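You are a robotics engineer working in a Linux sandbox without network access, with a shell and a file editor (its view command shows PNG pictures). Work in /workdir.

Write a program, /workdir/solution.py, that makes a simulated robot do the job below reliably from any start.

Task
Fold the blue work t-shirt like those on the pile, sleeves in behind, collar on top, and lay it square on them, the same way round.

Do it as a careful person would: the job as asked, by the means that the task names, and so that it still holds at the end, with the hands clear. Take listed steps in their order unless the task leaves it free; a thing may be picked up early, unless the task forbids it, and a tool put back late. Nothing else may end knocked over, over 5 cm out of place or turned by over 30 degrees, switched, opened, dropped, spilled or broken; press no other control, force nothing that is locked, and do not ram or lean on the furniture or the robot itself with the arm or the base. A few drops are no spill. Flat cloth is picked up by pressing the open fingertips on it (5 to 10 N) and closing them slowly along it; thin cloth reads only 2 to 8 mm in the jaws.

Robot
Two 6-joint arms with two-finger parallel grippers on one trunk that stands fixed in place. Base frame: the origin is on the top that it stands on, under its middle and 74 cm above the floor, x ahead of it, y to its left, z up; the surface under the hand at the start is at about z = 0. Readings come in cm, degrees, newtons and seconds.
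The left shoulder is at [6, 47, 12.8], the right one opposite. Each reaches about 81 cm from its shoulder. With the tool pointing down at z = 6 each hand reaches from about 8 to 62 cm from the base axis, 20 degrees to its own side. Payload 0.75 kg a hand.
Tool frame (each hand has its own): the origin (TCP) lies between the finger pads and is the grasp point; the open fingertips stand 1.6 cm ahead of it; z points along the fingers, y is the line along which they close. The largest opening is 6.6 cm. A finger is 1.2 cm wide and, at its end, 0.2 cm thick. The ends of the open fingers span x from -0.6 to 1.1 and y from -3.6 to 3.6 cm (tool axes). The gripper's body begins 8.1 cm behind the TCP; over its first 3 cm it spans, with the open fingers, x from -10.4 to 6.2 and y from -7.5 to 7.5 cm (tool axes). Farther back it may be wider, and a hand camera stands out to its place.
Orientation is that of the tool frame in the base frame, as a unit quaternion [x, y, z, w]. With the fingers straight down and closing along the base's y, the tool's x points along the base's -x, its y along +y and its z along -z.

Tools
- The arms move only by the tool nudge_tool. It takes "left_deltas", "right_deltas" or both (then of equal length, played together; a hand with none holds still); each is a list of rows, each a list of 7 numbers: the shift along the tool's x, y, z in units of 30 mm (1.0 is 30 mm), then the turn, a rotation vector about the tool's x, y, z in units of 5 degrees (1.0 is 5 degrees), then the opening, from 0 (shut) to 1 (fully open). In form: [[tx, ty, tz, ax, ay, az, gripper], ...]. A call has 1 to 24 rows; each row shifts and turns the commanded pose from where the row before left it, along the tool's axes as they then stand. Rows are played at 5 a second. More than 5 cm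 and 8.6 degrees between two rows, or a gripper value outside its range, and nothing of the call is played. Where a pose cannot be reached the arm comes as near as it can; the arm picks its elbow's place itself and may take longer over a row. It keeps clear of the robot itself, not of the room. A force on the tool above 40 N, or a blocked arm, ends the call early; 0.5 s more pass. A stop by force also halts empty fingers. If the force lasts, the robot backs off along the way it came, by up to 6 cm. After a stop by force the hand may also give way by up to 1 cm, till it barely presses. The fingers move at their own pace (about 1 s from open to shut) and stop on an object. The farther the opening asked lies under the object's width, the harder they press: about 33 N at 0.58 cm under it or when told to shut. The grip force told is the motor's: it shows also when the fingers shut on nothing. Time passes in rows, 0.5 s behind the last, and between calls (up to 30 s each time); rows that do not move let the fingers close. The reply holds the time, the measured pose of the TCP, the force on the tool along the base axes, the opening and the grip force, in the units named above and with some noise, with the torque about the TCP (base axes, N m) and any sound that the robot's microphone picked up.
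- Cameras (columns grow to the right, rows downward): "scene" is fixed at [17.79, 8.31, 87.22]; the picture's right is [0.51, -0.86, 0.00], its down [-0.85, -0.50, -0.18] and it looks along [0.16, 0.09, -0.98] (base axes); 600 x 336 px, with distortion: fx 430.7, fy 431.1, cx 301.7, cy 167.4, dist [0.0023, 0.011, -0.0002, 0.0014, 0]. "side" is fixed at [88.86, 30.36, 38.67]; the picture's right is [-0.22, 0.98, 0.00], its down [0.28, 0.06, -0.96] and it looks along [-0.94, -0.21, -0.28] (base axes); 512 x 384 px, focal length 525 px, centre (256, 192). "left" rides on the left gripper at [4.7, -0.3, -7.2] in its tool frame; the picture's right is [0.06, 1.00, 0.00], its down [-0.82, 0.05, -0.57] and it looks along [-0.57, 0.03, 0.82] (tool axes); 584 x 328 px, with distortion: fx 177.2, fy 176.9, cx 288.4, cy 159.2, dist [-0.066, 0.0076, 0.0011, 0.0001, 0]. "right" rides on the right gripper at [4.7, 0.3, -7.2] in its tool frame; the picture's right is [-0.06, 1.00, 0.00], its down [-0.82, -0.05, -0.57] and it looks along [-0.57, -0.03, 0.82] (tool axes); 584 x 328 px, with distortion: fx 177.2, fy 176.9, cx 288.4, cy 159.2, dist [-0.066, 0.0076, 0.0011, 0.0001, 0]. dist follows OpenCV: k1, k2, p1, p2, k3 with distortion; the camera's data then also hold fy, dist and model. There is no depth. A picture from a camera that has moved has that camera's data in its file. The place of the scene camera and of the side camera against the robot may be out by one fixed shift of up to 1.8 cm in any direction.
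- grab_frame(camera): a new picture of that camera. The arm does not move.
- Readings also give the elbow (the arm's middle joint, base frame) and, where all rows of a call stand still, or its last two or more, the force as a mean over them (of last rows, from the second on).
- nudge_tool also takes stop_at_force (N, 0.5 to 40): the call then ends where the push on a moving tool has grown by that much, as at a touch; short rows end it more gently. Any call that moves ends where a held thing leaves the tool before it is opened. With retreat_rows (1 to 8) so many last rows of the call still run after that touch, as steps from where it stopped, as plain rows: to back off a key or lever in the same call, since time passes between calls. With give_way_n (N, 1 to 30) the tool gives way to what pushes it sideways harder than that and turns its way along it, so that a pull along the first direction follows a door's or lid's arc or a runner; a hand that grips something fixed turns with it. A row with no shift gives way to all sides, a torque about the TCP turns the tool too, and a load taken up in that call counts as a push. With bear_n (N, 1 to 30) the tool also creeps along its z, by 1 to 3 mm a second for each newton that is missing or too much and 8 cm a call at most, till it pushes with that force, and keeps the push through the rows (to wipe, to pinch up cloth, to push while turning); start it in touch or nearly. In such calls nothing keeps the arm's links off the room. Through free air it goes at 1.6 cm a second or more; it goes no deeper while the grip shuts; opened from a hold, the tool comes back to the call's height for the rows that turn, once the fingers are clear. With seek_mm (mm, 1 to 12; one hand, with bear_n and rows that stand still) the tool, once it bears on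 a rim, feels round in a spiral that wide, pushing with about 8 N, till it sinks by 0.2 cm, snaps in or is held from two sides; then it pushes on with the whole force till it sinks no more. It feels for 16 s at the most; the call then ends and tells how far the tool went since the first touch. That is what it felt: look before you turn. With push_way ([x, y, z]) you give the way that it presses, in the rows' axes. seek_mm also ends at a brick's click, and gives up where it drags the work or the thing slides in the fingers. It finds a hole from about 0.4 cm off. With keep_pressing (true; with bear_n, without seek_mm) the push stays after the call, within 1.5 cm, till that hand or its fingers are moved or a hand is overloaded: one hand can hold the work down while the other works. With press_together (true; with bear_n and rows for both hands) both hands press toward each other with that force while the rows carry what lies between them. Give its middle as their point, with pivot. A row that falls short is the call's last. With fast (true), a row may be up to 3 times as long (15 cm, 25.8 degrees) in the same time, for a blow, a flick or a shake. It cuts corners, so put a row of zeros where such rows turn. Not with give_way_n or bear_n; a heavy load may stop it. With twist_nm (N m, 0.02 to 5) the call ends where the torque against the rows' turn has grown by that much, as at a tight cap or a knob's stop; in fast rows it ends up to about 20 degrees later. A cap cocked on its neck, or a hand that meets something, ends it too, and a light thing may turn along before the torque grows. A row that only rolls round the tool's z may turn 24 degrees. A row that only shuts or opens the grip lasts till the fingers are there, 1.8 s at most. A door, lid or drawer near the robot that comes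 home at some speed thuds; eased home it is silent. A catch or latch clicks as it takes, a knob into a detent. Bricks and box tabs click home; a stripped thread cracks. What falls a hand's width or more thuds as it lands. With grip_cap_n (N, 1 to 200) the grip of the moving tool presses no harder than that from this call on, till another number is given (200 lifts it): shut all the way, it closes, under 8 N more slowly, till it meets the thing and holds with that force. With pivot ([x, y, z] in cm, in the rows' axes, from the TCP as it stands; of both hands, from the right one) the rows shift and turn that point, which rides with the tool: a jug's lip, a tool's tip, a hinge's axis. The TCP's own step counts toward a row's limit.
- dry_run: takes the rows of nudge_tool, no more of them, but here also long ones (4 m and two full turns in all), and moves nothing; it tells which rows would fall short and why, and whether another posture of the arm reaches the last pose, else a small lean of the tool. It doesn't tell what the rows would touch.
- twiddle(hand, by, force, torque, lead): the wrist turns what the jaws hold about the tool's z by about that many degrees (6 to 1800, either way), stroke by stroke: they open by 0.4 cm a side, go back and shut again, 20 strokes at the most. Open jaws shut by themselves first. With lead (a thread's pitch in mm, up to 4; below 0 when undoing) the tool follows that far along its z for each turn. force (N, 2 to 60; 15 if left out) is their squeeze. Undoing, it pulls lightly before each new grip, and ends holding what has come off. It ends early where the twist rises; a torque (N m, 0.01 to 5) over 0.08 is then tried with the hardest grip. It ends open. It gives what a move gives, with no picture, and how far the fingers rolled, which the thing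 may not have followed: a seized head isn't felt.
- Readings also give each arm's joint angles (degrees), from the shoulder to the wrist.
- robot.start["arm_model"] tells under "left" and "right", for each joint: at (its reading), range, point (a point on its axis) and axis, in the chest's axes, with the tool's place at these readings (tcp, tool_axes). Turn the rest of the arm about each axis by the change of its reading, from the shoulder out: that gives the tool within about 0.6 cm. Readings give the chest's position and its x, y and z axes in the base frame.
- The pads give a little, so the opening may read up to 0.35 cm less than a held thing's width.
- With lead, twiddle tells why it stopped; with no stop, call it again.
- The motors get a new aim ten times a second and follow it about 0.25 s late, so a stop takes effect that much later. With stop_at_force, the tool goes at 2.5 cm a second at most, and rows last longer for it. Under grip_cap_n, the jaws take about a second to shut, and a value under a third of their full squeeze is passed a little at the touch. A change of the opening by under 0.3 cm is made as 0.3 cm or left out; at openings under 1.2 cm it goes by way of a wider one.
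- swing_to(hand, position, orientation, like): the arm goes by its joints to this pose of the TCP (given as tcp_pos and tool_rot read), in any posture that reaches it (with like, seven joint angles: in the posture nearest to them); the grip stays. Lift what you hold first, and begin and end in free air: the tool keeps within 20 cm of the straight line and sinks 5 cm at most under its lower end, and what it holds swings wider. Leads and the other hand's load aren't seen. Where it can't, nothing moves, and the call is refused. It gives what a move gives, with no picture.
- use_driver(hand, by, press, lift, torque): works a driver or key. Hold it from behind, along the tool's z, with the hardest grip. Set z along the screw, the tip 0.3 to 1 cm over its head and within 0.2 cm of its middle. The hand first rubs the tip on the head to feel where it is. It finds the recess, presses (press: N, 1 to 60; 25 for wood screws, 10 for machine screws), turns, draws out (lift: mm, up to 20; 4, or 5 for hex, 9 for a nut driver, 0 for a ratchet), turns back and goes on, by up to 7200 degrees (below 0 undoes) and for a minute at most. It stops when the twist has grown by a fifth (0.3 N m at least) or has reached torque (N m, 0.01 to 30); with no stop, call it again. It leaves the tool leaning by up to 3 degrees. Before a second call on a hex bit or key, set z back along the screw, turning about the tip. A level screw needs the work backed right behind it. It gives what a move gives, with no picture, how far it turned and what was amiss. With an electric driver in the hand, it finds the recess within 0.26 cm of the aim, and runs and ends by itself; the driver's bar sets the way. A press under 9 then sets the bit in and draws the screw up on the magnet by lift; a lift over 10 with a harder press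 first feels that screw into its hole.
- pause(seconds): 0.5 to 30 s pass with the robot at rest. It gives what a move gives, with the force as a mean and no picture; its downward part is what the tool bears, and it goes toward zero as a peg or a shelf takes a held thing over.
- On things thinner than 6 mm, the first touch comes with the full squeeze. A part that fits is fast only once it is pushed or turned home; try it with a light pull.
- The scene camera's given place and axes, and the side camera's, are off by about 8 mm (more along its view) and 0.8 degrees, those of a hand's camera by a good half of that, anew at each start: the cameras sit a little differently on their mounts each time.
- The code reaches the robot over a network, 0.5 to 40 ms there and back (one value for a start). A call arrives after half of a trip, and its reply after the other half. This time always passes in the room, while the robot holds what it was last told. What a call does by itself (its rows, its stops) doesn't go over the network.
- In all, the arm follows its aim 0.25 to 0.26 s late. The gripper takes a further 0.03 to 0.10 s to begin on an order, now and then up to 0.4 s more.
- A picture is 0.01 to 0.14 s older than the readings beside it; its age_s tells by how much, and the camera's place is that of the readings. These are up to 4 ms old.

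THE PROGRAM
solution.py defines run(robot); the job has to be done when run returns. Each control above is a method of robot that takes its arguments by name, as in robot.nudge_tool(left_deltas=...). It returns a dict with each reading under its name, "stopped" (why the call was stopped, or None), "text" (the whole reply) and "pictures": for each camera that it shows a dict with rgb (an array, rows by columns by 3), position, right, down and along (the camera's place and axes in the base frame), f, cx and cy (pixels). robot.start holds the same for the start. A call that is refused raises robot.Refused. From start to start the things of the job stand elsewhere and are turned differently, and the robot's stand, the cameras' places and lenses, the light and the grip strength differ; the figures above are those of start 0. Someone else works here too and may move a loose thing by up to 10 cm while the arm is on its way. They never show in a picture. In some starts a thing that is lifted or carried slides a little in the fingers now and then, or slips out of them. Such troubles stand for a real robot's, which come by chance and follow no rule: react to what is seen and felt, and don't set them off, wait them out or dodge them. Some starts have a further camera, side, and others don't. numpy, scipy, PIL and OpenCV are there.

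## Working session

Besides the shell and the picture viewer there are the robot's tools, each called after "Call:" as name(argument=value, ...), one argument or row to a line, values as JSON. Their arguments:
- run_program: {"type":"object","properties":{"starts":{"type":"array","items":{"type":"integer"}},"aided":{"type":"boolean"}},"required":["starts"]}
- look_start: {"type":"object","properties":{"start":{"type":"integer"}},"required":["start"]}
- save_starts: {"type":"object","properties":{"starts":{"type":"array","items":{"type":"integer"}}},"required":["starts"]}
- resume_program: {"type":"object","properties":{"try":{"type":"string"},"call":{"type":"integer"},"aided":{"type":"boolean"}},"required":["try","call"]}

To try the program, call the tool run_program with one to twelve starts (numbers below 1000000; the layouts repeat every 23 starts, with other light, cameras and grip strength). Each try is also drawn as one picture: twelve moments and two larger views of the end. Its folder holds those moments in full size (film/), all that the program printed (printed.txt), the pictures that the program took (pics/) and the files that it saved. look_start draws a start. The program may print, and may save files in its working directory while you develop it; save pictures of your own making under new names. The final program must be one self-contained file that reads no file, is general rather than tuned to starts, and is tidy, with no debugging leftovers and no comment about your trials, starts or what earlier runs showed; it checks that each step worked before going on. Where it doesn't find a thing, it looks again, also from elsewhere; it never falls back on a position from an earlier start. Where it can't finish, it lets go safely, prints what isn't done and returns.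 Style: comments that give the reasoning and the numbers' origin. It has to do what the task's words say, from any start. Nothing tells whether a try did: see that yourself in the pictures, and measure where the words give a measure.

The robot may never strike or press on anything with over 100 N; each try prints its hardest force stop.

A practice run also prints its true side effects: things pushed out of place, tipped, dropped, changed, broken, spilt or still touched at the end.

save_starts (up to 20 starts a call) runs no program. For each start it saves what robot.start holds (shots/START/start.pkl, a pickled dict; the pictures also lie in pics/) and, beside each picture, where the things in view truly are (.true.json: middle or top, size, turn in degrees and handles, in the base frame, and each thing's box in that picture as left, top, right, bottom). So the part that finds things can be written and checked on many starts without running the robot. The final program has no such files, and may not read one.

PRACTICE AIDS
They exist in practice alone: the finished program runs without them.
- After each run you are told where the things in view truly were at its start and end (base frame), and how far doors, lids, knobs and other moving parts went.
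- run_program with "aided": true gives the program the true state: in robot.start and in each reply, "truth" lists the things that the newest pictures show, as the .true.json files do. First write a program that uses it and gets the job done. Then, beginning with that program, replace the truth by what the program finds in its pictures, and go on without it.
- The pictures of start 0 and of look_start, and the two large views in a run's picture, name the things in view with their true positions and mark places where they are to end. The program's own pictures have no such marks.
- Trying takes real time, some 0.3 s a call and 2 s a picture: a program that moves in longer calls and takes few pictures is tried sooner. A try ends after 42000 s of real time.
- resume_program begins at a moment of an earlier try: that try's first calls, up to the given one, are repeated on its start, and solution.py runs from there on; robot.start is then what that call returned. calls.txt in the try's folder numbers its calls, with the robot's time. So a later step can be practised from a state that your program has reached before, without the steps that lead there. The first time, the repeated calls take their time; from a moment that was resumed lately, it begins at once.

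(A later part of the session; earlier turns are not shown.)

View /workdir/out/a.png

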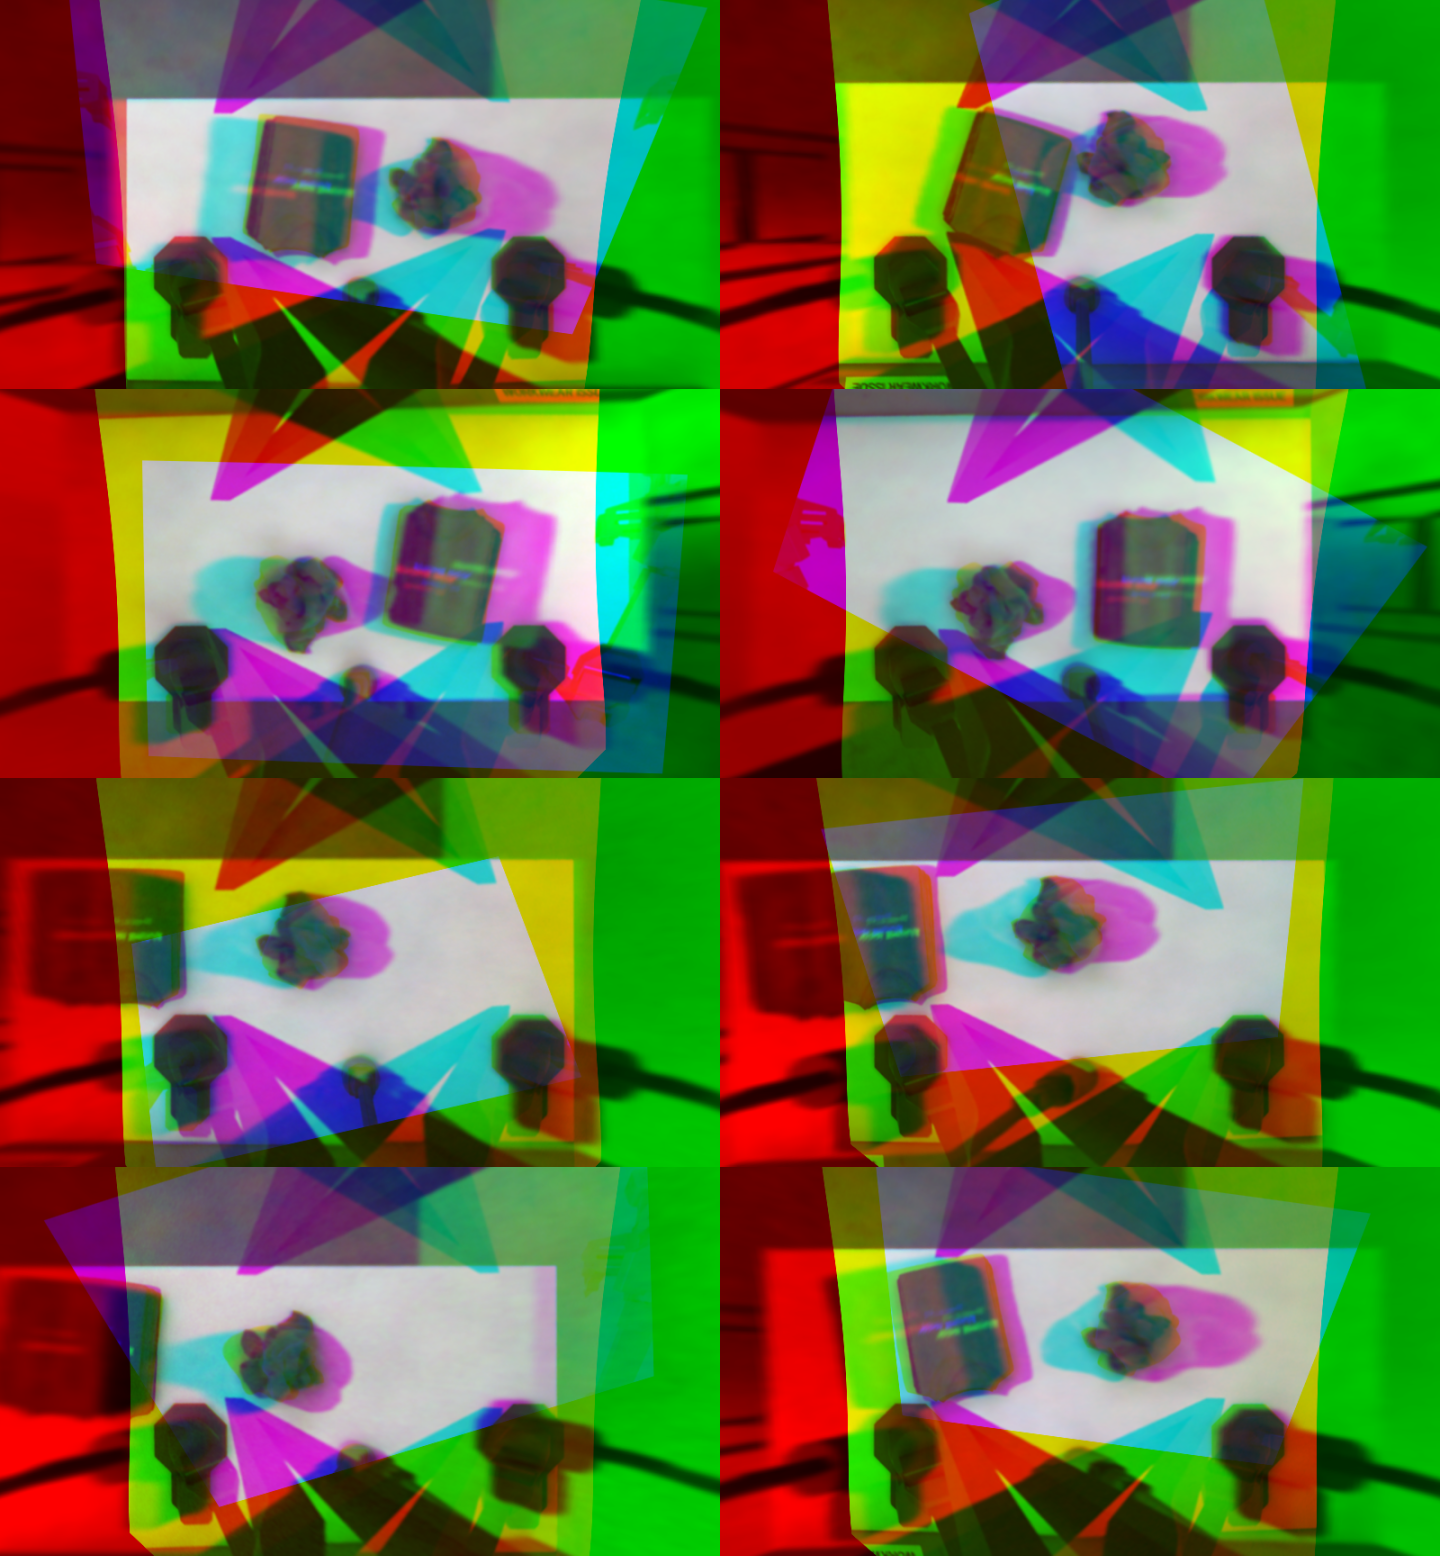

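```bash
cd /workdir; ls; ls src tools runs | head -150; cat src/motion.py
```

```text
out
pics
runs
shots
solution.py
src
start0
tools
runs:
003_start13
004_start12
004_start13
004_start17
004_start20
005_start0
005_start16
005_start21
005_start23
005_start4
005_start6
006_start0
006_start16
006_start21
006_start23
006_start4
006_start6
007_start0
007_start14
007_start15
007_start16
007_start2
007_start21
007_start3
007_start4
007_start6
007_start7
007_start8
007_start9
008_start11
008_start15
008_start31
008_start34
008_start38
008_start54
008_start57
008_start61
008_start77
008_start8
008_start80
008_start84
009_start14
009_start16
009_start3
009_start4
009_start6
009_start7
009_start8
009_start9

src:
__pycache__
motion.py
vision.py
xlib.py

tools:
lay.py
lg.py
mock.py
ov.py
ov2.py
ov3.py
sh.py
t_reg.py
vw.py
import time, numpy as np
from scipy.spatial.transform import Rotation as Rot
LOG=open('log.txt','a',buffering=1); TXT=open('text.txt','a',buffering=1)
def log(*a): LOG.write(' '.join(map(str,a))+'\n')
def rr(v,n=1): return np.round(np.array(v,float),n).tolist()

NEAR, FAR = 'P', 'N'
P, N = 'P', 'N'
SHOULDER = {P: np.array([6., 47., 12.8]), N: np.array([6., -47., 12.8])}
UPPER, FORE, HAND = 30.58, 30.0, 19.97
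DOWN = Rot.from_quat([0, 1, 0, 0])
class Stopped(Exception): pass

def azimuth(hand, p):
    d = np.asarray(p[:2]) - SHOULDER[hand][:2]
    return float(np.degrees(np.arctan2(d[1], d[0])))

def lean(hand, p, wish=0., ease=56.):
    """Outward tilt nearest to wish with which the hand reaches p; None if none does."""
    t = np.arange(-30., 135., .5)
    r = np.hypot(*(np.asarray(p[:2]) - SHOULDER[hand][:2])) - HAND * np.sin(np.radians(t))
    z = p[2] - SHOULDER[hand][2] + HAND * np.cos(np.radians(t))
    d = np.hypot(r, z)
    c = np.clip(d, 5, UPPER + FORE - 1e-6)
    upper = np.degrees(np.arctan2(r, z) - np.arccos((UPPER**2 + c * c - FORE**2) / (2 * UPPER * c)))
    bend = 180 - np.degrees(np.arccos((UPPER**2 + FORE**2 - c * c) / (2 * UPPER * FORE)))
    wrist = 180 - upper - bend - t
    ok = (d < 59.6) & (wrist > 12) & (wrist < 120) & (upper < 79) & (r > 5)
    if not ok.any():
        return None
    cost = np.abs(t - wish) + 3 * np.maximum(d - ease, 0)**2 + .05 * np.maximum(35 - wrist, 0)**2
    return float(t[np.argmin(np.where(ok, cost, np.inf))])

class Arms:
    """pose = x, y, z, twist, wish tilt, grip in the mirrored frame"""
    def __init__(s, robot, side):
        s.robot, s.side, s.last = robot, side, robot.start
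        s.name = {P: 'left', N: 'right'} if side > 0 else {P: 'right', N: 'left'}
        s.pose, s.rot, s.t0 = {}, {}, time.time()
        for h in (P, N):
            s.pose[h] = np.r_[np.zeros(5), min(1., s.opening(h) / 6.6) if s.opening(h) > .6 else 0.]
            s.sync(h)
    def mirror(s, p):
        p = np.array(p, float); p[..., 1] *= s.side
        return p
    def at(s, h): return s.mirror(s.last[s.name[h] + '_tcp_pos'])
    def opening(s, h): return s.last[s.name[h] + '_opening']
    def force(s, h): return s.mirror(s.last[s.name[h] + '_contact_force'])
    def orientation(s, h, q, tilt):
        a = azimuth(h, q)
        return Rot.from_euler('ZY', [s.side * a, -tilt], degrees=True) * DOWN * Rot.from_euler('z', s.side * (a - q[3]), degrees=True)
    def sync(s, h):
        s.rot[h] = R = Rot.from_quat(s.last[s.name[h] + '_tool_rot'])
        p = s.at(h); a = azimuth(h, p)
        z = s.mirror(R.apply([0, 0, 1]))
        tilt = np.degrees(np.arctan2(z[0] * np.cos(np.radians(a)) + z[1] * np.sin(np.radians(a)), -z[2]))
        roll = s.side * np.degrees((s.orientation(h, [*p, a], tilt).inv() * R).as_rotvec()[2])
        s.pose[h] = np.r_[p, a - roll, 0., s.pose[h][5]]
    def reachable(s, h, q, ease):
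        q = q.copy()
        for _ in range(120):
            tilt = lean(h, q, q[4], ease)
            if tilt is not None:
                return q, tilt
            d = q[:3] - SHOULDER[h]
            q[:3] += d / np.linalg.norm(d) * (-.3 if np.linalg.norm(d) > 60 else .3)
        raise Stopped('out of reach')
    def go(s, *ways, step=9., ease=56., **kw):
        hands = [h for h in (P, N) if any(h in w for w in ways)]
        cur = {h: s.pose[h].copy() for h in hands}
        rows, poses, fast = {h: [] for h in hands}, [], False
        pos, rot = {h: s.pose[h][:3].copy() for h in hands}, {h: s.rot[h] for h in hands}
        for w in ways:
            goal = {h: cur[h].copy() for h in hands}
            for h in hands:
                for i, v in enumerate(w.get(h, ())):
                    if v is not None:
                        goal[h][i] = azimuth(h, goal[h]) if isinstance(v, str) else v
            n = w.get('n') or int(np.ceil(max(1, *[np.linalg.norm(goal[h][:3] - cur[h][:3]) / w.get('step', step) for h in hands])))
            for k in range(1, n + 1):
                aim = {}
                for h in hands:
                    q, tilt = s.reachable(h, cur[h] + (goal[h] - cur[h]) * k / n, w.get('ease', ease))
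                    aim[h] = q, s.orientation(h, q, tilt)
                    if k == n and np.linalg.norm(q[:3]-goal[h][:3])>.5: log('   clipped',h,rr(goal[h][:3]),rr(q[:3]))
                turn = {h: (rot[h].inv() * aim[h][1]).as_rotvec() for h in hands}
                parts = int(np.ceil(max(1, *[max(np.degrees(np.linalg.norm(turn[h])) / 20, np.linalg.norm(aim[h][0][:3] - pos[h]) / 14) for h in hands])))
                shift = {h: (aim[h][0][:3] - pos[h]) / parts for h in hands}
                for _ in range(parts):
                    for h in hands:
                        rv = turn[h] / parts
                        rows[h].append([float(v) for v in (*rot[h].inv().apply(s.mirror(shift[h])) / 3, *np.degrees(rv) / 5, np.clip(aim[h][0][5], 0, 1))])
                        fast |= bool(np.linalg.norm(shift[h]) > 4.95 or np.degrees(np.linalg.norm(rv)) > 8.5)
                        pos[h], rot[h] = pos[h] + shift[h], rot[h] * Rot.from_rotvec(rv)
                    poses.append({h: (np.r_[pos[h], aim[h][0][3:]], rot[h]) for h in hands})
            cur = goal
        if fast: kw['fast'] = True
        for i in range(0, len(poses), 24):
            t = time.time()
            s.last = L = s.robot.nudge_tool(**{s.name[h] + '_deltas': rows[h][i:i + 24] for h in hands}, **kw)
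            for h, (q, R) in poses[min(i + 24, len(poses)) - 1].items():
                s.pose[h], s.rot[h] = q, R
            TXT.write(L['text'] + '\n\n')
            log(f"t={L['time']} w={time.time()-s.t0:.0f} n={len(poses)}", *[f"{h}{rr(s.pose[h][[0,1,2,3]])} t{np.degrees(np.arccos(np.clip(-s.rot[h].apply([0,0,1])[2],-1,1))):.0f} e{rr(s.at(h)-s.pose[h][:3])} F{rr(s.force(h),0)} o{s.opening(h)}" for h in hands])
            ex = [l for l in L['text'].split('\n') if not l.startswith(('left', 'right', 'time', 'chest','stops so')) or 'reach' in l]
            if ex: log('    >>', ex)
            if L['stopped'] or 'out of reach' in L['text']:
                for h in hands: s.sync(h)
                raise Stopped(L['stopped'] or 'short')
    def twist_for(s, h, p, along, tilt):
        """twist that closes the fingers along the given direction (deg), as far as the tilt allows"""
        a = azimuth(h, p)
        roll = (a - (along - 90) + 90) % 180 - 90
        most = 90 if tilt < 4 else np.degrees(np.arcsin(4 / tilt))
        return a - np.clip(roll, -most, most)
    def pinch(s, spots, gap=.55, z=0., deep=.6, above=10.):
        """spots: hand -> (x, y, closing direction)"""
        over, low = {}, {}
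        for h, (x, y, along) in spots.items():
            tilt = lean(h, [x, y, z + 1], 0, 58.8) or 0
            over[h] = [x, y, z + above, s.twist_for(h, (x, y), along, tilt), tilt, gap]
            low[h] = z + 1.6 * np.cos(np.radians(tilt)) + .6 * np.sin(np.radians(tilt)) - deep
        s.go(over, {h: [None, None, low[h] + 2.5] for h in spots}, {**{h: [None, None, low[h]] for h in spots}, 'n': 2},
             *[{**{h: [None] * 5 + [gap * g] for h in spots}, 'n': 1} for g in (1, .75, .5, .25, 0, 0, 0)], ease=58.8)
    def drop(s, hands, gap=.45, up=12):
        s.go({**{h: [None, None, s.pose[h][2] + .1, None, None, gap] for h in hands}, 'n': 1},
             {**{h: [None, None, s.pose[h][2] + .5] for h in hands}, 'n': 3},
             {h: [None, None, s.pose[h][2] + up] for h in hands}, step=4.5)
```

```bash
cd /workdir; cat src/vision.py; cat tools/sh.py; cat tools/mock.py; cat tools/t_reg.py
```

```text
import cv2, numpy as np
from scipy.optimize import least_squares
from scipy.spatial.transform import Rotation as Rot
from scipy import ndimage

UNSEEN, TABLE, CLOTH, BEYOND = 0, 1, 2, 3
PLATES = np.array([[6., 47.], [6., -47.]])
PLATE_HALF = 10.2
PX = 4.
MAP_X, MAP_Y = (-26., 82.), (-100., 100.)
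GRID = np.stack(np.meshgrid(np.arange(*MAP_X, 1 / PX), np.arange(*MAP_Y, 1 / PX), indexing='ij'), -1)

def unit(v):
    v = np.asarray(v, float)
    return v / np.maximum(np.linalg.norm(v, axis=-1, keepdims=True), 1e-9)
def heading(deg):
    return np.stack([np.cos(np.radians(deg)), np.sin(np.radians(deg))], -1)
def angle(v):
    return float(np.degrees(np.arctan2(v[1], v[0])))
def cell(p):
    return (np.asarray(p, float)[..., :2] - [MAP_X[0], MAP_Y[0]]) * PX
def sample(image, p, order=0):
    return ndimage.map_coordinates(image, np.moveaxis(cell(p), -1, 0), order=order, mode='constant')

class View:
    def __init__(s, picture, side):
        s.flip = np.array([1., side, 1.])
        s.pos = np.array(picture['position'], float) * s.flip
        s.axes = np.array([picture[k] for k in ('right', 'down', 'along')], float) * s.flip
        s.focal = np.array([picture['f'], picture.get('fy', picture['f'])])
        s.centre = np.array([picture['cx'], picture['cy']])
        s.dist = np.array(picture.get('dist', np.zeros(5)), float)
        rgb = cv2.GaussianBlur(np.asarray(picture['rgb'], np.float32), (0, 0), .7) + 3
        patch = s.read(rgb, GRID[cell([5, 0]).astype(int)[0]:cell([48, 0]).astype(int)[0]:4, 220:580:4], 0).reshape(-1, 3)
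        patch = patch[patch.min(1) > 0]
        light = patch.sum(1)
        white = np.median(patch[light >= .8 * np.percentile(light, 95)], 0)
        s.rgb = rgb / white
        smooth = cv2.GaussianBlur(s.rgb, (0, 0), .8)
        blue, green = np.log(smooth[..., 2] / smooth[..., 0]), np.log(smooth[..., 1] / smooth[..., 0])
        light = s.rgb.mean(2)
        s.label = np.full(light.shape, UNSEEN, np.uint8)
        s.label[(blue < -.17) & (light > .15)] = BEYOND
        s.label[blue > .22] = CLOTH
        s.label[(blue > .22) & (green > .5)] = BEYOND
        s.label[(light > .64) & (np.abs(blue) < .17)] = TABLE
        s.edges = {k: s.outline(k) for k in (TABLE, CLOTH)}
    def mirror(s):
        s.pos, s.axes = s.pos * [1, -1, 1], s.axes * [1, -1, 1]
    def pixel(s, p, z):
        q = (np.concatenate([p[..., :2], np.full_like(p[..., :1], z)], -1) - s.pos) @ s.axes.T
        xy = q[..., :2] / np.maximum(q[..., 2:], 1e-3)
        r = (xy * xy).sum(-1, keepdims=True)
        px = xy * (1 + s.dist[0] * r + s.dist[1] * r * r) * s.focal + s.centre
        return np.where(r < 6, px, -99).astype(np.float32)
    def read(s, image, p, z, how=cv2.INTER_LINEAR):
        return cv2.remap(image, s.pixel(p, z), None, how)
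    def rays(s, px):
        K = np.array([[s.focal[0], 0, s.centre[0]], [0, s.focal[1], s.centre[1]], [0, 0, 1]])
        xy = cv2.undistortPoints(px.reshape(-1, 1, 2).astype(float), K, s.dist).reshape(-1, 2)
        return np.c_[xy, np.ones(len(xy))]
    def outline(s, kind):
        """Border of one kind: ray of each point, ray of a neighbour along the border and outside it, and what lies outside"""
        soft = cv2.GaussianBlur((s.label == kind).astype(np.float32), (0, 0), 1.2)
        gx, gy = cv2.Sobel(soft, cv2.CV_32F, 1, 0, scale=1 / 8), cv2.Sobel(soft, cv2.CV_32F, 0, 1, scale=1 / 8)
        inside = (soft > .5).astype(np.uint8)
        rim = inside > cv2.erode(inside, np.ones((3, 3), np.uint8))
        rim[:4], rim[-4:], rim[:, :4], rim[:, -4:] = 0, 0, 0, 0
        v, u = np.nonzero(rim & (np.hypot(gx, gy) > .15))
        if not len(v): v, u = np.array([5]), np.array([5])
        g = np.c_[gx[v, u], gy[v, u]]
        out = -unit(g)
        px = np.c_[u, v] + out * ((soft[v, u] - .5) / np.maximum(np.linalg.norm(g, axis=1), .1))[:, None]
        beyond = ndimage.map_coordinates(s.label, (px + 3.5 * out).T[::-1], order=0, mode='nearest')
        return s.rays(px), s.rays(px + out[:, ::-1] * [1, -1]), s.rays(px + out), beyond
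    def ground(s, rays, z, nudge=np.zeros(6)):
        d = rays @ s.axes @ Rot.from_rotvec(np.radians(nudge[:3])).as_matrix().T
        o = s.pos + nudge[3:]
        return o[:2] + d[:, :2] * ((o[2] - z) / np.maximum(-d[:, 2], .05))[:, None]
    def border(s, kind, z, nudge=np.zeros(6)):
        rays, along, out, beyond = s.edges[kind]
        p = s.ground(rays, z, nudge)
        t = unit(s.ground(along, z, nudge) - p)
        n = t[:, ::-1] * [1, -1]
        return p, n * np.sign(((s.ground(out, z, nudge) - p) * n).sum(1))[:, None], beyond
    def settle(s, nudge):
        s.axes, s.pos = s.axes @ Rot.from_rotvec(np.radians(nudge[:3])).as_matrix().T, s.pos + nudge[3:]

SIDES = np.array([[1., 0], [-1, 0], [0, 1], [0, -1]])
SIDE_FROM = (44., 0., 40., 40.)
OCTAGON = heading(np.array([-135., -90, -45, 0, 45, 90, 135]))

def mode(values, width):
    v = np.sort(values)
    count = np.searchsorted(v, v + width) - np.arange(len(v))
    i = count.argmax()
    return float(np.median(v[i:i + count[i]])), int(count[i])

def register(views, spreads, table=None):
    """Correct the views' poses by the base plates and the table's edges."""
    fixed = table is not None
    table = np.array(table, float) if fixed else np.full(4, np.nan)
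    x = np.zeros((len(views), 6))
    for gate in (6., 4., 2.5, 1.2, .7):
        found, seen = [], [[] for _ in SIDES]
        for i, v in enumerate(views):
            p, n, beyond = v.border(TABLE, .2, x[i])
            close = np.linalg.norm(p - v.pos[:2], axis=1) < 1.7 * v.pos[2]
            for centre in PLATES:
                for normal in OCTAGON:
                    d = p - centre
                    ok = close & (beyond == UNSEEN) & (n @ normal < -.95) & (np.abs(d @ [normal[1], -normal[0]]) < 3.2 + gate) & (np.abs(d @ normal - PLATE_HALF) < gate)
                    if ok.sum() >= 4:
                        middle, count = mode(d[ok] @ normal, 1.)
                        ok &= np.abs(d @ normal - middle) < .6
                        found.append((i, v.edges[TABLE][0][ok], normal, centre @ normal + PLATE_HALF, None, min(1, count / 15)))
            for k, normal in enumerate(SIDES):
                ok = close & (beyond == BEYOND) & (n @ normal > .96) & (p @ normal > SIDE_FROM[k])
                if fixed:
                    ok &= np.abs(p @ normal - table[k]) < 2 * gate
                if ok.sum() >= 25:
                    middle, count = mode(p[ok] @ normal, gate)
                    ok &= np.abs(p @ normal - middle) < gate
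                    if count >= 25:
                        found.append((i, v.edges[TABLE][0][ok], normal, None, k, 1.5))
                        seen[k].append(middle)
        if not fixed:
            table = np.array([np.median(m) if m else np.nan for m in seen])
        found = [(i, rays[::max(1, len(rays) // 25)], *rest) for i, rays, *rest in found]
        def residuals(z):
            nudges, sides = z[:-4].reshape(-1, 6), z[-4:]
            r = [((views[i].ground(rays, .2, nudges[i]) @ normal) - (at if k is None else sides[k])) * weight / .15 / np.sqrt(len(rays))
                 for i, rays, normal, at, k, weight in found]
            return np.concatenate(r + [(nudges / spreads).ravel(), (sides - np.nan_to_num(table)) * (20 if fixed else .01)])
        z = least_squares(residuals, np.r_[x.ravel(), np.nan_to_num(table)], loss='soft_l1', max_nfev=8).x
        x = z[:-4].reshape(-1, 6)
        if not fixed:
            table = np.where(np.isnan(table), np.nan, z[-4:])
    for v, nudge in zip(views, x):
        v.settle(nudge)
    for i, v in enumerate(views):
        v.nudge = x[i]
        v.marks = (sum(f[0] == i and f[4] is None for f in found), sum(f[0] == i and f[4] is not None for f in found))
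    return table
SCENE_SPREAD = np.array([.7, .7, .7, 1.2, 1.2, 1.6])
HAND_SPREAD = np.array([3., 3., 3., .6, .6, .6])
import sys,glob; sys.path.insert(0,'/workdir/tools')
from vw import *
# usage: sh.py run cam ncols width start:idx,idx ...
run,cam,n,w=sys.argv[1],sys.argv[2],int(sys.argv[3]),int(sys.argv[4]); ims=[]
for a in sys.argv[5:]:
    st,_,ix=a.partition(':')
    for c in cam.split(','):
        fs=sorted(glob.glob(f'/workdir/runs/{run}_start{st}/pics/*_{c.replace("top","scene")}.png'))
        for i in ([int(i) for i in ix.split(',')] if ix else range(len(fs))):
            if not -len(fs)<=i<len(fs): continue
            im=top(load(fs[i]),66,-4,42,-74,s=w/116,gain=1.2) if c=='top' else cv2.imread(fs[i])
            im=cv2.resize(im,(w,int(w*im.shape[0]/im.shape[1])),interpolation=cv2.INTER_AREA)
            cv2.putText(im,f'{st}:{i}',(3,14),0,.5,(0,0,255),1); ims.append(im)
sheet(ims,n,'/workdir/out/a.png')
"""kinematic stand-in, to catch coding errors only"""
import sys,os,pickle,json,numpy as np,importlib.util
from scipy.spatial.transform import Rotation as Rot
class Mock:
    class Refused(Exception): pass
    def __init__(s,st,truths=None):
        s.start=pickle.load(open(f'/workdir/shots/{st}/start.pkl','rb')); s.s={k:v for k,v in s.start.items() if k!='pictures'}
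        s.truth=json.load(open(f'/workdir/shots/{st}/pics/000_scene.true.json'))['things']; s.start['truth']=s.truth; s.truths=truths or {}; s.k=0
    def nudge_tool(s,left_deltas=None,right_deltas=None,fast=False,**kw):
        s.s=dict(s.s)
        for h,rows in(('left',left_deltas),('right',right_deltas)):
            if not rows: continue
            assert len(rows)<=24
            p=np.array(s.s[h+'_tcp_pos']); R=Rot.from_quat(s.s[h+'_tool_rot'])
            for r in rows:
                r=np.array(r); m=3 if fast else 1
                assert np.linalg.norm(r[:3])*3<=5*m and np.linalg.norm(r[3:6])*5<=8.6*m and 0<=r[6]<=1,r
                p=p+R.apply(r[:3]*3); R=R*Rot.from_rotvec(np.radians(r[3:6]*5))
            s.s[h+'_tcp_pos']=p.tolist(); s.s[h+'_tool_rot']=R.as_quat().tolist(); s.s[h+'_opening']=max(.25,round(r[6]*6.6,2)); n=len(rows)
        s.s['time']=round(s.s['time']+.2*n+.5,1); s.s['stopped']=None; s.s['text']='time'
        return s.s
    def grab_frame(s,camera):
        if camera=='scene':
            s.k+=1
            if s.k in s.truths: [t for t in s.truth if t['name'].startswith('blue')][0].update(s.truths[s.k])
        return {'pictures':{camera:s.start['pictures'][camera]},'truth':s.truth}
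def go(st,truths=None):
    d=f'/tmp/mock_start{st}'; os.system(f'rm -rf {d}; mkdir -p {d}'); os.chdir(d)
    sp=importlib.util.spec_from_file_location('sol','/workdir/solution.py'); m=importlib.util.module_from_spec(sp); sp.loader.exec_module(m)
    m.run(Mock(st%23,truths))
import sys,pickle,time; sys.path[:0]=['/workdir/src','/workdir/tools']
from vision import *
from vw import sheet
np.set_printoptions(precision=1,suppress=True,linewidth=200)
ims=[]
def topim(v,z=0.2):
    im=np.clip(v.read(v.rgb,GRID,z)*200,0,255).astype(np.uint8)[:,:,::-1]
    return im
for s in (8,9,3,14,16,4,6,7):
    d=pickle.load(open(f'/workdir/runs/009_start{s}/survey.pkl','rb'))
    t=time.time()
    V=[View(d[1][1]['scene'],1),View(d[3][1]['left'],1),View(d[3][1]['right'],1)]
    tb=register(V,np.array([SCENE_SPREAD,HAND_SPREAD,HAND_SPREAD]))
    print(s,tb,[(v.nudge,v.marks) for v in V],round(time.time()-t,1))
    im=np.stack([topim(v)[:,:,0]//2+topim(v)[:,:,2]//2 for v in V],-1)[::-1,::-1].copy()
    ims.append(cv2.resize(im,None,fx=.9,fy=.9,interpolation=cv2.INTER_AREA))
sheet(ims,2,'/workdir/out/a.png')
```

```bash
cd /workdir; ls runs/008_start8 runs/008_start8/* | head -80; cat runs/008_start8/solution.py; cat tools/vw.py; cat runs/008_start8/log.txt | cut -c1-220
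```

```text
runs/008_start8/calls.txt
runs/008_start8/film.png
runs/008_start8/log.txt
runs/008_start8/printed.txt
runs/008_start8/solution.py
runs/008_start8/text.txt

runs/008_start8:
calls.txt
film
film.png
log.txt
pics
printed.txt
solution.py
text.txt

runs/008_start8/film:
00_0s.png
01_0s.png
02_15s.png
03_15s.png
04_24s.png
05_29s.png
06_37s.png
07_37s.png
08_42s.png
09_48s.png
10_53s.png
11_53s.png

runs/008_start8/pics:
000_left.json
000_left.png
000_right.json
000_right.png
000_scene.json
000_scene.png
000_side.json
000_side.png
001_scene.json
001_scene.png
008_scene.json
008_scene.png
009_side.json
009_side.png
017_scene.json
017_scene.png
018_side.json
018_side.png
022_scene.json
022_scene.png
023_side.json
023_side.png
030_scene.json
030_scene.png
031_side.json
031_side.png
import sys,os; sys.path.insert(0,'/workdir/src')
from motion import *
def run(robot):
    try: run_(robot)
    except Stopped as e: log('STOPPED',e)
def unit(v): v=np.array(v,float); return v/np.linalg.norm(v)
def ang(v): return np.degrees(np.arctan2(v[1],v[0]))
def run_(robot):
    st=int(os.getcwd().split('start')[-1]); var=st//23
    T={}
    def look(tag,*cams):
        for c in cams or ('scene','side'):
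            try: r=robot.grab_frame(camera=c)
            except robot.Refused: continue
            for t in r.get('truth',[]):
                if t['name'].startswith('blue'): T['tee']=t
                elif t['name'].startswith('folded') and t['centre'][2]>4: T['pile']=t
        t=T['tee']; log('  #',tag,{k:v for k,v in t.items() if k not in('name','corners','box')})
    look('start','scene')
    side=1 if T['pile']['centre'][1]>0 else -1
    a=Arms(robot,side); M=a.mirror
    K=lambda i:M(T['tee']['own_corners'][i])[:2]
    neck=lambda:M(T['tee']['neck'])[:2]
    mid=lambda:M(T['tee']['centre'])[:2]
    def park(): a.go({P:[34,40,35,'a',0],N:[40,-62,38,'a',0]},step=12)
    a.go({P:[34,40,32,'a'],N:[None,None,28,'a']})
    d=unit(mid()-K(1)); a.pinch({N:(*(K(1)+1.5*d),ang(d)+90)})
    a.go({N:[None,None,25,None,0]},{N:[22,0,66,'a']},step=7)
    a.go({N:[20,3,63,'a']},{N:[33,-37,57,'a']},step=5)
    look('trail')
    d=unit(a.pose[N][:2]-K(3)); a.pinch({P:(*(K(3)+1.5*d),ang(d)+90)})
    a.go({P:[None,None,15,None,0]},{P:[38,30,50,'a'],N:[38,-35,60,'a']},{P:[38,38,62,'a'],N:[38,-38,62,'a']},{'n':2},step=7)
    a.go({P:[28,38,50,'a'],N:[28,-38,50,'a']},{P:[48,38,22,'a'],N:[48,-38,22,'a']},step=4.5)
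    a.drop([P],up=3); a.go({P:[36,45,35,'a']})
    look('flap')
    d=unit(mid()-K(2)); a.pinch({P:(*(K(2)+1.5*d),ang(d)+90)})
    a.go({P:[None,None,15,None,0]},{P:[36,15,50,'a'],N:[38,-32,45,'a']},{P:[34,18,68,'a'],N:[34,-35,59,'a']},step=7)
    look('hang')
    a.go({P:[26,-12,58,'a'],N:[32,-63,49,'a']},{P:[13,-13,59,'a'],N:[18,-64,49,'a']},{'n':1},{P:[54,-13,19,'a'],N:[56,-64,9,'a']},{P:[44,-13,8,'a'],N:[50,-64,4,'a']},step=4.5)
    a.drop([P,N]); park(); look('laid')
    # fold-line flip
    def frame(hem,sgn=1):
        # near hem corner at (23.5,63), neck at (0,1.6): returns origin,u (toward near side),v (toward hem)
        w=unit(hem-neck()); th=np.arctan2(23.5,61.4); c,s_=np.cos(th),np.sin(th)
        v=np.array([c*w[0]-s_*w[1],s_*w[0]+c*w[1]]); u=np.array([v[1],-v[0]])
        return u,v
    hem=K(0); u,v=frame(hem); log('  u,v',rr(u,2),rr(v,2),'len',np.linalg.norm(hem-neck()))
    F=13.8
    ps=neck()+F*u+3.6*v; pn=hem-(23.5-F)*u-2*v
    a.pinch({P:(*ps,ang(u)),N:(*pn,ang(u))})
    L=np.linalg.norm(ps-pn)+.5
    yp=-7.5; yn=yp-L
    a.go({P:[ps[0]+6,yp,14,None,0],N:[pn[0]+6,yn,14,None,0]},{P:[28,yp,40],N:[30,yn,40]},{P:[11,yp,52],N:[18,yn+.5,52]},{'n':2 if var<2 else 1},step=4.9 if var<2 else 8)
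    if var<2: look('hang2')
    a.go({P:[21,yp,38],N:[21,yn,38]},{P:[52,yp,9.5,'a'],N:[52,yn,7]},{P:[55,yp,7.5,'a'],N:[56,yn,3]},step=4.5)
    far=np.array([a.at(P)[:2],a.at(N)[:2]])
    a.drop([P,N]); park(); look('flipped')
    v=unit(far[1]-far[0]); u=np.array([v[1],-v[0]]); o=far[0]+2*F*u
    def refl(p): return p-2*((p-o)@u)*u
    ps=K(2)-2*u+1.5*v; pn=K(1)-1.5*u-1.5*v
    if ps[0]<10: ps=ps+(10-ps[0])*np.array([1,.4])
    a.pinch({P:(*ps,ang(u)),N:(*pn,ang(u))})
    ways=[]
    for th in np.radians(np.linspace(15,180,12)):
        w={}
        for h,p in((P,ps),(N,pn)):
            r=(p-o)@u; q=p-r*u*(1-np.cos(th)); w[h]=[*q,1.5+(2 if h==N else 4)*th/np.pi+.75*r*np.sin(th),'a' if h==P else None,0]
        ways.append(w)
    a.go(*ways,step=4.9)
    a.drop([P,N]); park(); look('strip')
    top=neck()-((neck()-o)@u)*u
    ps=top-2.2*u+4*v; pn=top-(2*F-2.2)*u+4*v
    along=ang(v) if var%2==0 else ang(u)
    a.pinch({P:(*ps,along),N:(*pn,along)},gap=.6,deep=.5)
    W=np.linalg.norm(ps-pn)/2+.3
    c=M(T['pile']['centre'])[:2]; yaw=side*(T['pile']['yaw']-90)
    tw={h:a.pose[h][3] for h in(P,N)}; a0=ang(ps-pn)%360
    def pair(x,y,z,b):
        e=W*np.array([np.cos(np.radians(b)),np.sin(np.radians(b))])
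        return {P:[x+e[0],y+e[1],z,tw[P]+b-a0,0],N:[x-e[0],y-e[1],z,tw[N]+b-a0,0]}
    m=(ps+pn)/2
    a.go(pair(m[0],m[1],10,a0),pair(m[0]-4,m[1]-3,35,a0-10),pair(30,-8,58,140),pair(26,0,67,90+yaw),{'n':2},step=4.5)
    look('hang3')
    e=np.array([np.cos(np.radians(yaw)),np.sin(np.radians(yaw))])
    a.go(pair(*(c-7.5*e),67,90+yaw),{'n':4},step=3)
    look('over')
    a.go(pair(*(c-7*e),64,90+yaw),pair(*(c+18*e),39,90+yaw),step=4)
    look('reverse')
    a.go(pair(*(c-8*e),15,90+yaw),pair(*(c-13*e),9.5,90+yaw),step=4)
    a.drop([P,N]); park(); look('done')
import json, numpy as np, cv2, glob
def load(f):
    p=json.load(open(f[:-4]+'.json')); p={k:(np.array(v) if isinstance(v,list) else v) for k,v in p.items()}
    p['rgb']=cv2.imread(f)[:,:,::-1].copy(); return p
def proj(p,P):
    R=np.array([p['right'],p['down'],p['along']]); q=(np.atleast_2d(P)-p['position'])@R.T
    x=q[:,0]/q[:,2];y=q[:,1]/q[:,2]; r=x*x+y*y
    d=p.get('dist',[0]*5); k=1+d[0]*r+d[1]*r*r
    o=np.c_[p['f']*x*k+p['cx'],p.get('fy',p['f'])*y*k+p['cy']]; o[(q[:,2]<1)|(r>6)]=-99
    return o
def plane(p,o,du,dv,nu,nv,s):
    g=np.mgrid[0:int(nv*s),0:int(nu*s)].astype(float)/s
    P=np.array(o)+g[1].reshape(-1,1)*du+g[0].reshape(-1,1)*dv
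    px=proj(p,P).reshape(*g[0].shape,2).astype(np.float32)
    return cv2.remap(p['rgb'][:,:,::-1],px[...,0],px[...,1],cv2.INTER_CUBIC)
def top(p,x0=70,x1=0,y0=45,y1=-45,s=10,z=0.5,grid=10,gain=1.3):
    im=plane(p,[x0,y0,z],np.array([0,-1,0]),np.array([-1,0,0]),y0-y1,x0-x1,s)
    im=np.clip(im*gain,0,255).astype(np.uint8)
    if grid:
        for x in range(-30,90,grid):
            for y in range(-100,101,grid): cv2.circle(im,(int((y0-y)*s),int((x0-x)*s)),3 if x*y==0 else 1,(0,0,255),-1)
    return im
def sheet(ims,n,fn):
    h=max(i.shape[0] for i in ims); w=max(i.shape[1] for i in ims)
    ims=[cv2.copyMakeBorder(x,0,h-x.shape[0],0,w-x.shape[1],0) for x in ims]
    while len(ims)%n: ims.append(ims[0]*0)
    cv2.imwrite(fn,np.vstack([np.hstack(ims[i:i+n]) for i in range(0,len(ims),n)]))
  # start {'centre': [28.5, -20.9, 4.4], 'top_z': 11.7, 'own_corners': [[26.8, -27.7, 0.1], [34.8, -8.3, 0.9], [36.2, -18.4, 0.1], [33.8, -21.5, 0.1]], 'lies_open': 0.14, 'neck': [37.9, -17.4, 0.1]}
t=0.8 w=1 n=1 P[34.0, 40.0, 32.0, -14.0] t0 e[-0.1, 0.2, 0.2] F[-7.0, 2.0, -6.0] o6.6 N[33.9, -46.1, 28.0, 1.8] t0 e[0.2, 0.1, -0.2] F[11.0, 0.0, 5.0] o6.6
    >> ["left joints allow a turn about the tool's z of: [170.0, -170.0]", "right joints allow a turn about the tool's z of: [170.0, -170.0]"]
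t=9.9 w=144 n=15 N[34.1, -9.6, 1.0, 63.4] t0 e[0.4, 0.5, 1.0] F[-3.0, -2.0, 12.0] o0.26
    >> ["right joints allow a turn about the tool's z of: [180.0, -160.0]"]
t=12.8 w=197 n=11 N[22.0, 0.0, 66.0, 71.2] t102 e[-0.0, 0.9, -0.9] F[-2.0, -9.0, -10.0] o0.21
    >> ["right joints allow a turn about the tool's z of: [170.0, -170.0]"]
t=15.4 w=234 n=10 N[33.0, -37.0, 57.0, 20.3] t57 e[-0.1, 0.5, -0.5] F[-1.0, 0.0, -11.0] o0.21
    >> ["right joints allow a turn about the tool's z of: [170.0, -170.0]"]
  # trail {'centre': [30.4, -26.5, 13.5], 'top_z': 56.9, 'own_corners': [[28.7, -46.1, 9.4], [33.5, -36.4, 56.9], [33.6, -17.9, 4.2], [32.4, -14.6, 0.1]], 'lies_open': 0.13, 'neck': [32.6, -16.6, 0.9]}
t=20.0 w=323 n=17 P[32.4, -16.1, 1.1, -75.5] t28 e[-0.5, -0.7, 1.6] F[-4.0, 2.0, 13.0] o0.34
    >> ["left joints allow a turn about the tool's z of: [160.0, -180.0]"]
t=23.7 w=364 n=16 P[38.0, 38.0, 62.0, -15.7] t74 e[-0.2, -2.6, -0.9] F[6.0, -12.0, 11.0] o0.26 N[38.0, -38.0, 62.0, 15.7] t74 e[0.0, 2.4, -0.8] F[6.0, 13.0, 12.0] o0.26
    >> ["left joints allow a turn about the tool's z of: [170.0, -170.0]", "right joints allow a turn about the tool's z of: [170.0, -170.0]"]
t=26.7 w=389 n=12 P[48.0, 38.0, 22.0, -12.1] t0 e[-0.7, -2.7, 0.5] F[-0.0, -10.0, 3.0] o0.29 N[48.0, -38.0, 22.0, 12.1] t0 e[-1.2, 3.0, 0.4] F[1.0, 11.0, 4.0] o0.31
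    >> ["left joints allow a turn about the tool's z of: [170.0, -170.0]", "right joints allow a turn about the tool's z of: [170.0, -170.0]"]
t=28.2 w=407 n=5 P[48.0, 38.0, 25.0, -12.1] t0 e[-0.1, 0.1, -0.1] F[-12.0, 3.0, -6.0] o2.99
    >> ["left joints allow a turn about the tool's z of: [170.0, -170.0]"]
t=29.1 w=417 n=2 P[36.0, 45.0, 35.0, -3.8] t0 e[0.5, -0.2, 0.0] F[9.0, -1.0, 7.0] o2.99
    >> ["left joints allow a turn about the tool's z of: [170.0, -170.0]"]
  # flap {'centre': [41.9, -13.2, 2.7], 'top_z': 21.5, 'own_corners': [[43.8, -13.2, 0.2], [47.4, -38.3, 21.5], [17.3, -5.3, 0.1], [56.2, -15.0, 2.5]], 'lies_open': 0.4, 'neck': [38.7, 11.0, 6.1]}
t=33.9 w=471 n=17 P[18.7, -5.8, 1.0, -17.8] t0 e[0.5, -0.3, 0.9] F[1.0, -4.0, 16.0] o0.42
    >> ["left joints allow a turn about the tool's z of: [230.0, -110.0]"]
t=36.9 w=505 n=12 P[34.0, 18.0, 68.0, -46.0] t97 e[0.5, -0.9, -1.6] F[-1.0, -2.0, -5.0] o0.36 N[34.0, -35.0, 59.0, 23.2] t64 e[-0.2, 0.2, -0.3] F[3.0, -0.0, 5.0] o0.21
    >> ["left joints allow a turn about the tool's z of: [170.0, -170.0]", "right joints allow a turn about the tool's z of: [170.0, -170.0]"]
  # hang {'centre': [37.2, 0.7, 35.4], 'top_z': 67.7, 'own_corners': [[34.0, -30.9, 10.2], [34.1, -34.6, 58.8], [36.3, 15.5, 64.0], [48.7, 19.3, 3.5]], 'lies_open': 0.13, 'neck': [30.8, 17.3, 35.4]}
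t=42.3 w=567 n=30 P[47.7, -13.0, 25.2, -56.3] t68 e[0.0, 0.4, -1.1] F[-12.0, 18.0, -3.0] o0.34 N[50.2, -64.0, 15.2, -24.3] t0 e[-0.5, 0.3, -0.2] F[-12.0, 4.0, -2.0] o0.21
    >> ["left joints allow a turn about the tool's z of: [170.0, -170.0]", "right joints allow a turn about the tool's z of: [170.0, -170.0]"]
t=44.0 w=587 n=30 P[44.0, -13.0, 8.0, -57.7] t48 e[-0.1, 0.3, -2.8] F[14.0, -22.0, -6.0] o0.34 N[50.0, -64.0, 4.0, -21.1] t0 e[0.1, 0.3, -1.1] F[17.0, -6.0, -3.0] o0.21
    >> ["left joints allow a turn about the tool's z of: [170.0, -170.0]", "right joints allow a turn about the tool's z of: [170.0, -170.0]"]
t=46.0 w=605 n=7 P[44.0, -13.0, 20.0, -57.7] t58 e[0.2, -0.1, -2.9] F[4.0, -7.0, -4.0] o2.94 N[50.0, -64.0, 16.0, -21.1] t0 e[0.4, -0.1, -1.5] F[2.0, -1.0, -6.0] o2.99
    >> ["left joints allow a turn about the tool's z of: [170.0, -170.0]", "right joints allow a turn about the tool's z of: [170.0, -170.0]"]
t=47.9 w=620 n=7 P[34.0, 40.0, 35.0, -14.0] t0 e[1.0, 0.1, -0.3] F[9.0, -2.0, 7.0] o2.94 N[40.0, -62.0, 38.0, -23.8] t8 e[0.4, -0.1, -1.1] F[-1.0, 1.0, -6.0] o2.99
    >> ["left joints allow a turn about the tool's z of: [170.0, -170.0]", "right joints allow a turn about the tool's z of: [170.0, -170.0]"]
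  # laid {'centre': [36.2, -29.5, 0.9], 'top_z': 5.3, 'own_corners': [[15.7, -61.5, 0.2], [49.9, -63.0, 2.2], [44.0, -12.8, 2.6], [29.3, -12.4, 0.2]], 'lies_open': 0.63, 'neck': [34.4, -16.5, 0.6]}
  u,v [-1.0, 0.03] [-0.03, -1.0] len 48.73079108736077
t=53.3 w=674 n=18 P[20.5, -19.7, 1.1, -86.1] t28 e[-0.4, -0.5, 1.5] F[-4.0, 12.0, 10.0] o0.31 N[25.5, -59.8, 1.0, -91.6] t0 e[0.7, -0.2, 0.8] F[-3.0, 1.0, 20.0] o0.26
    >> ["left joints allow a turn about the tool's z of: [160.0, -180.0]", "right joints allow a turn about the tool's z of: [110.0, -230.0]"]
STOPPED out of reach
```

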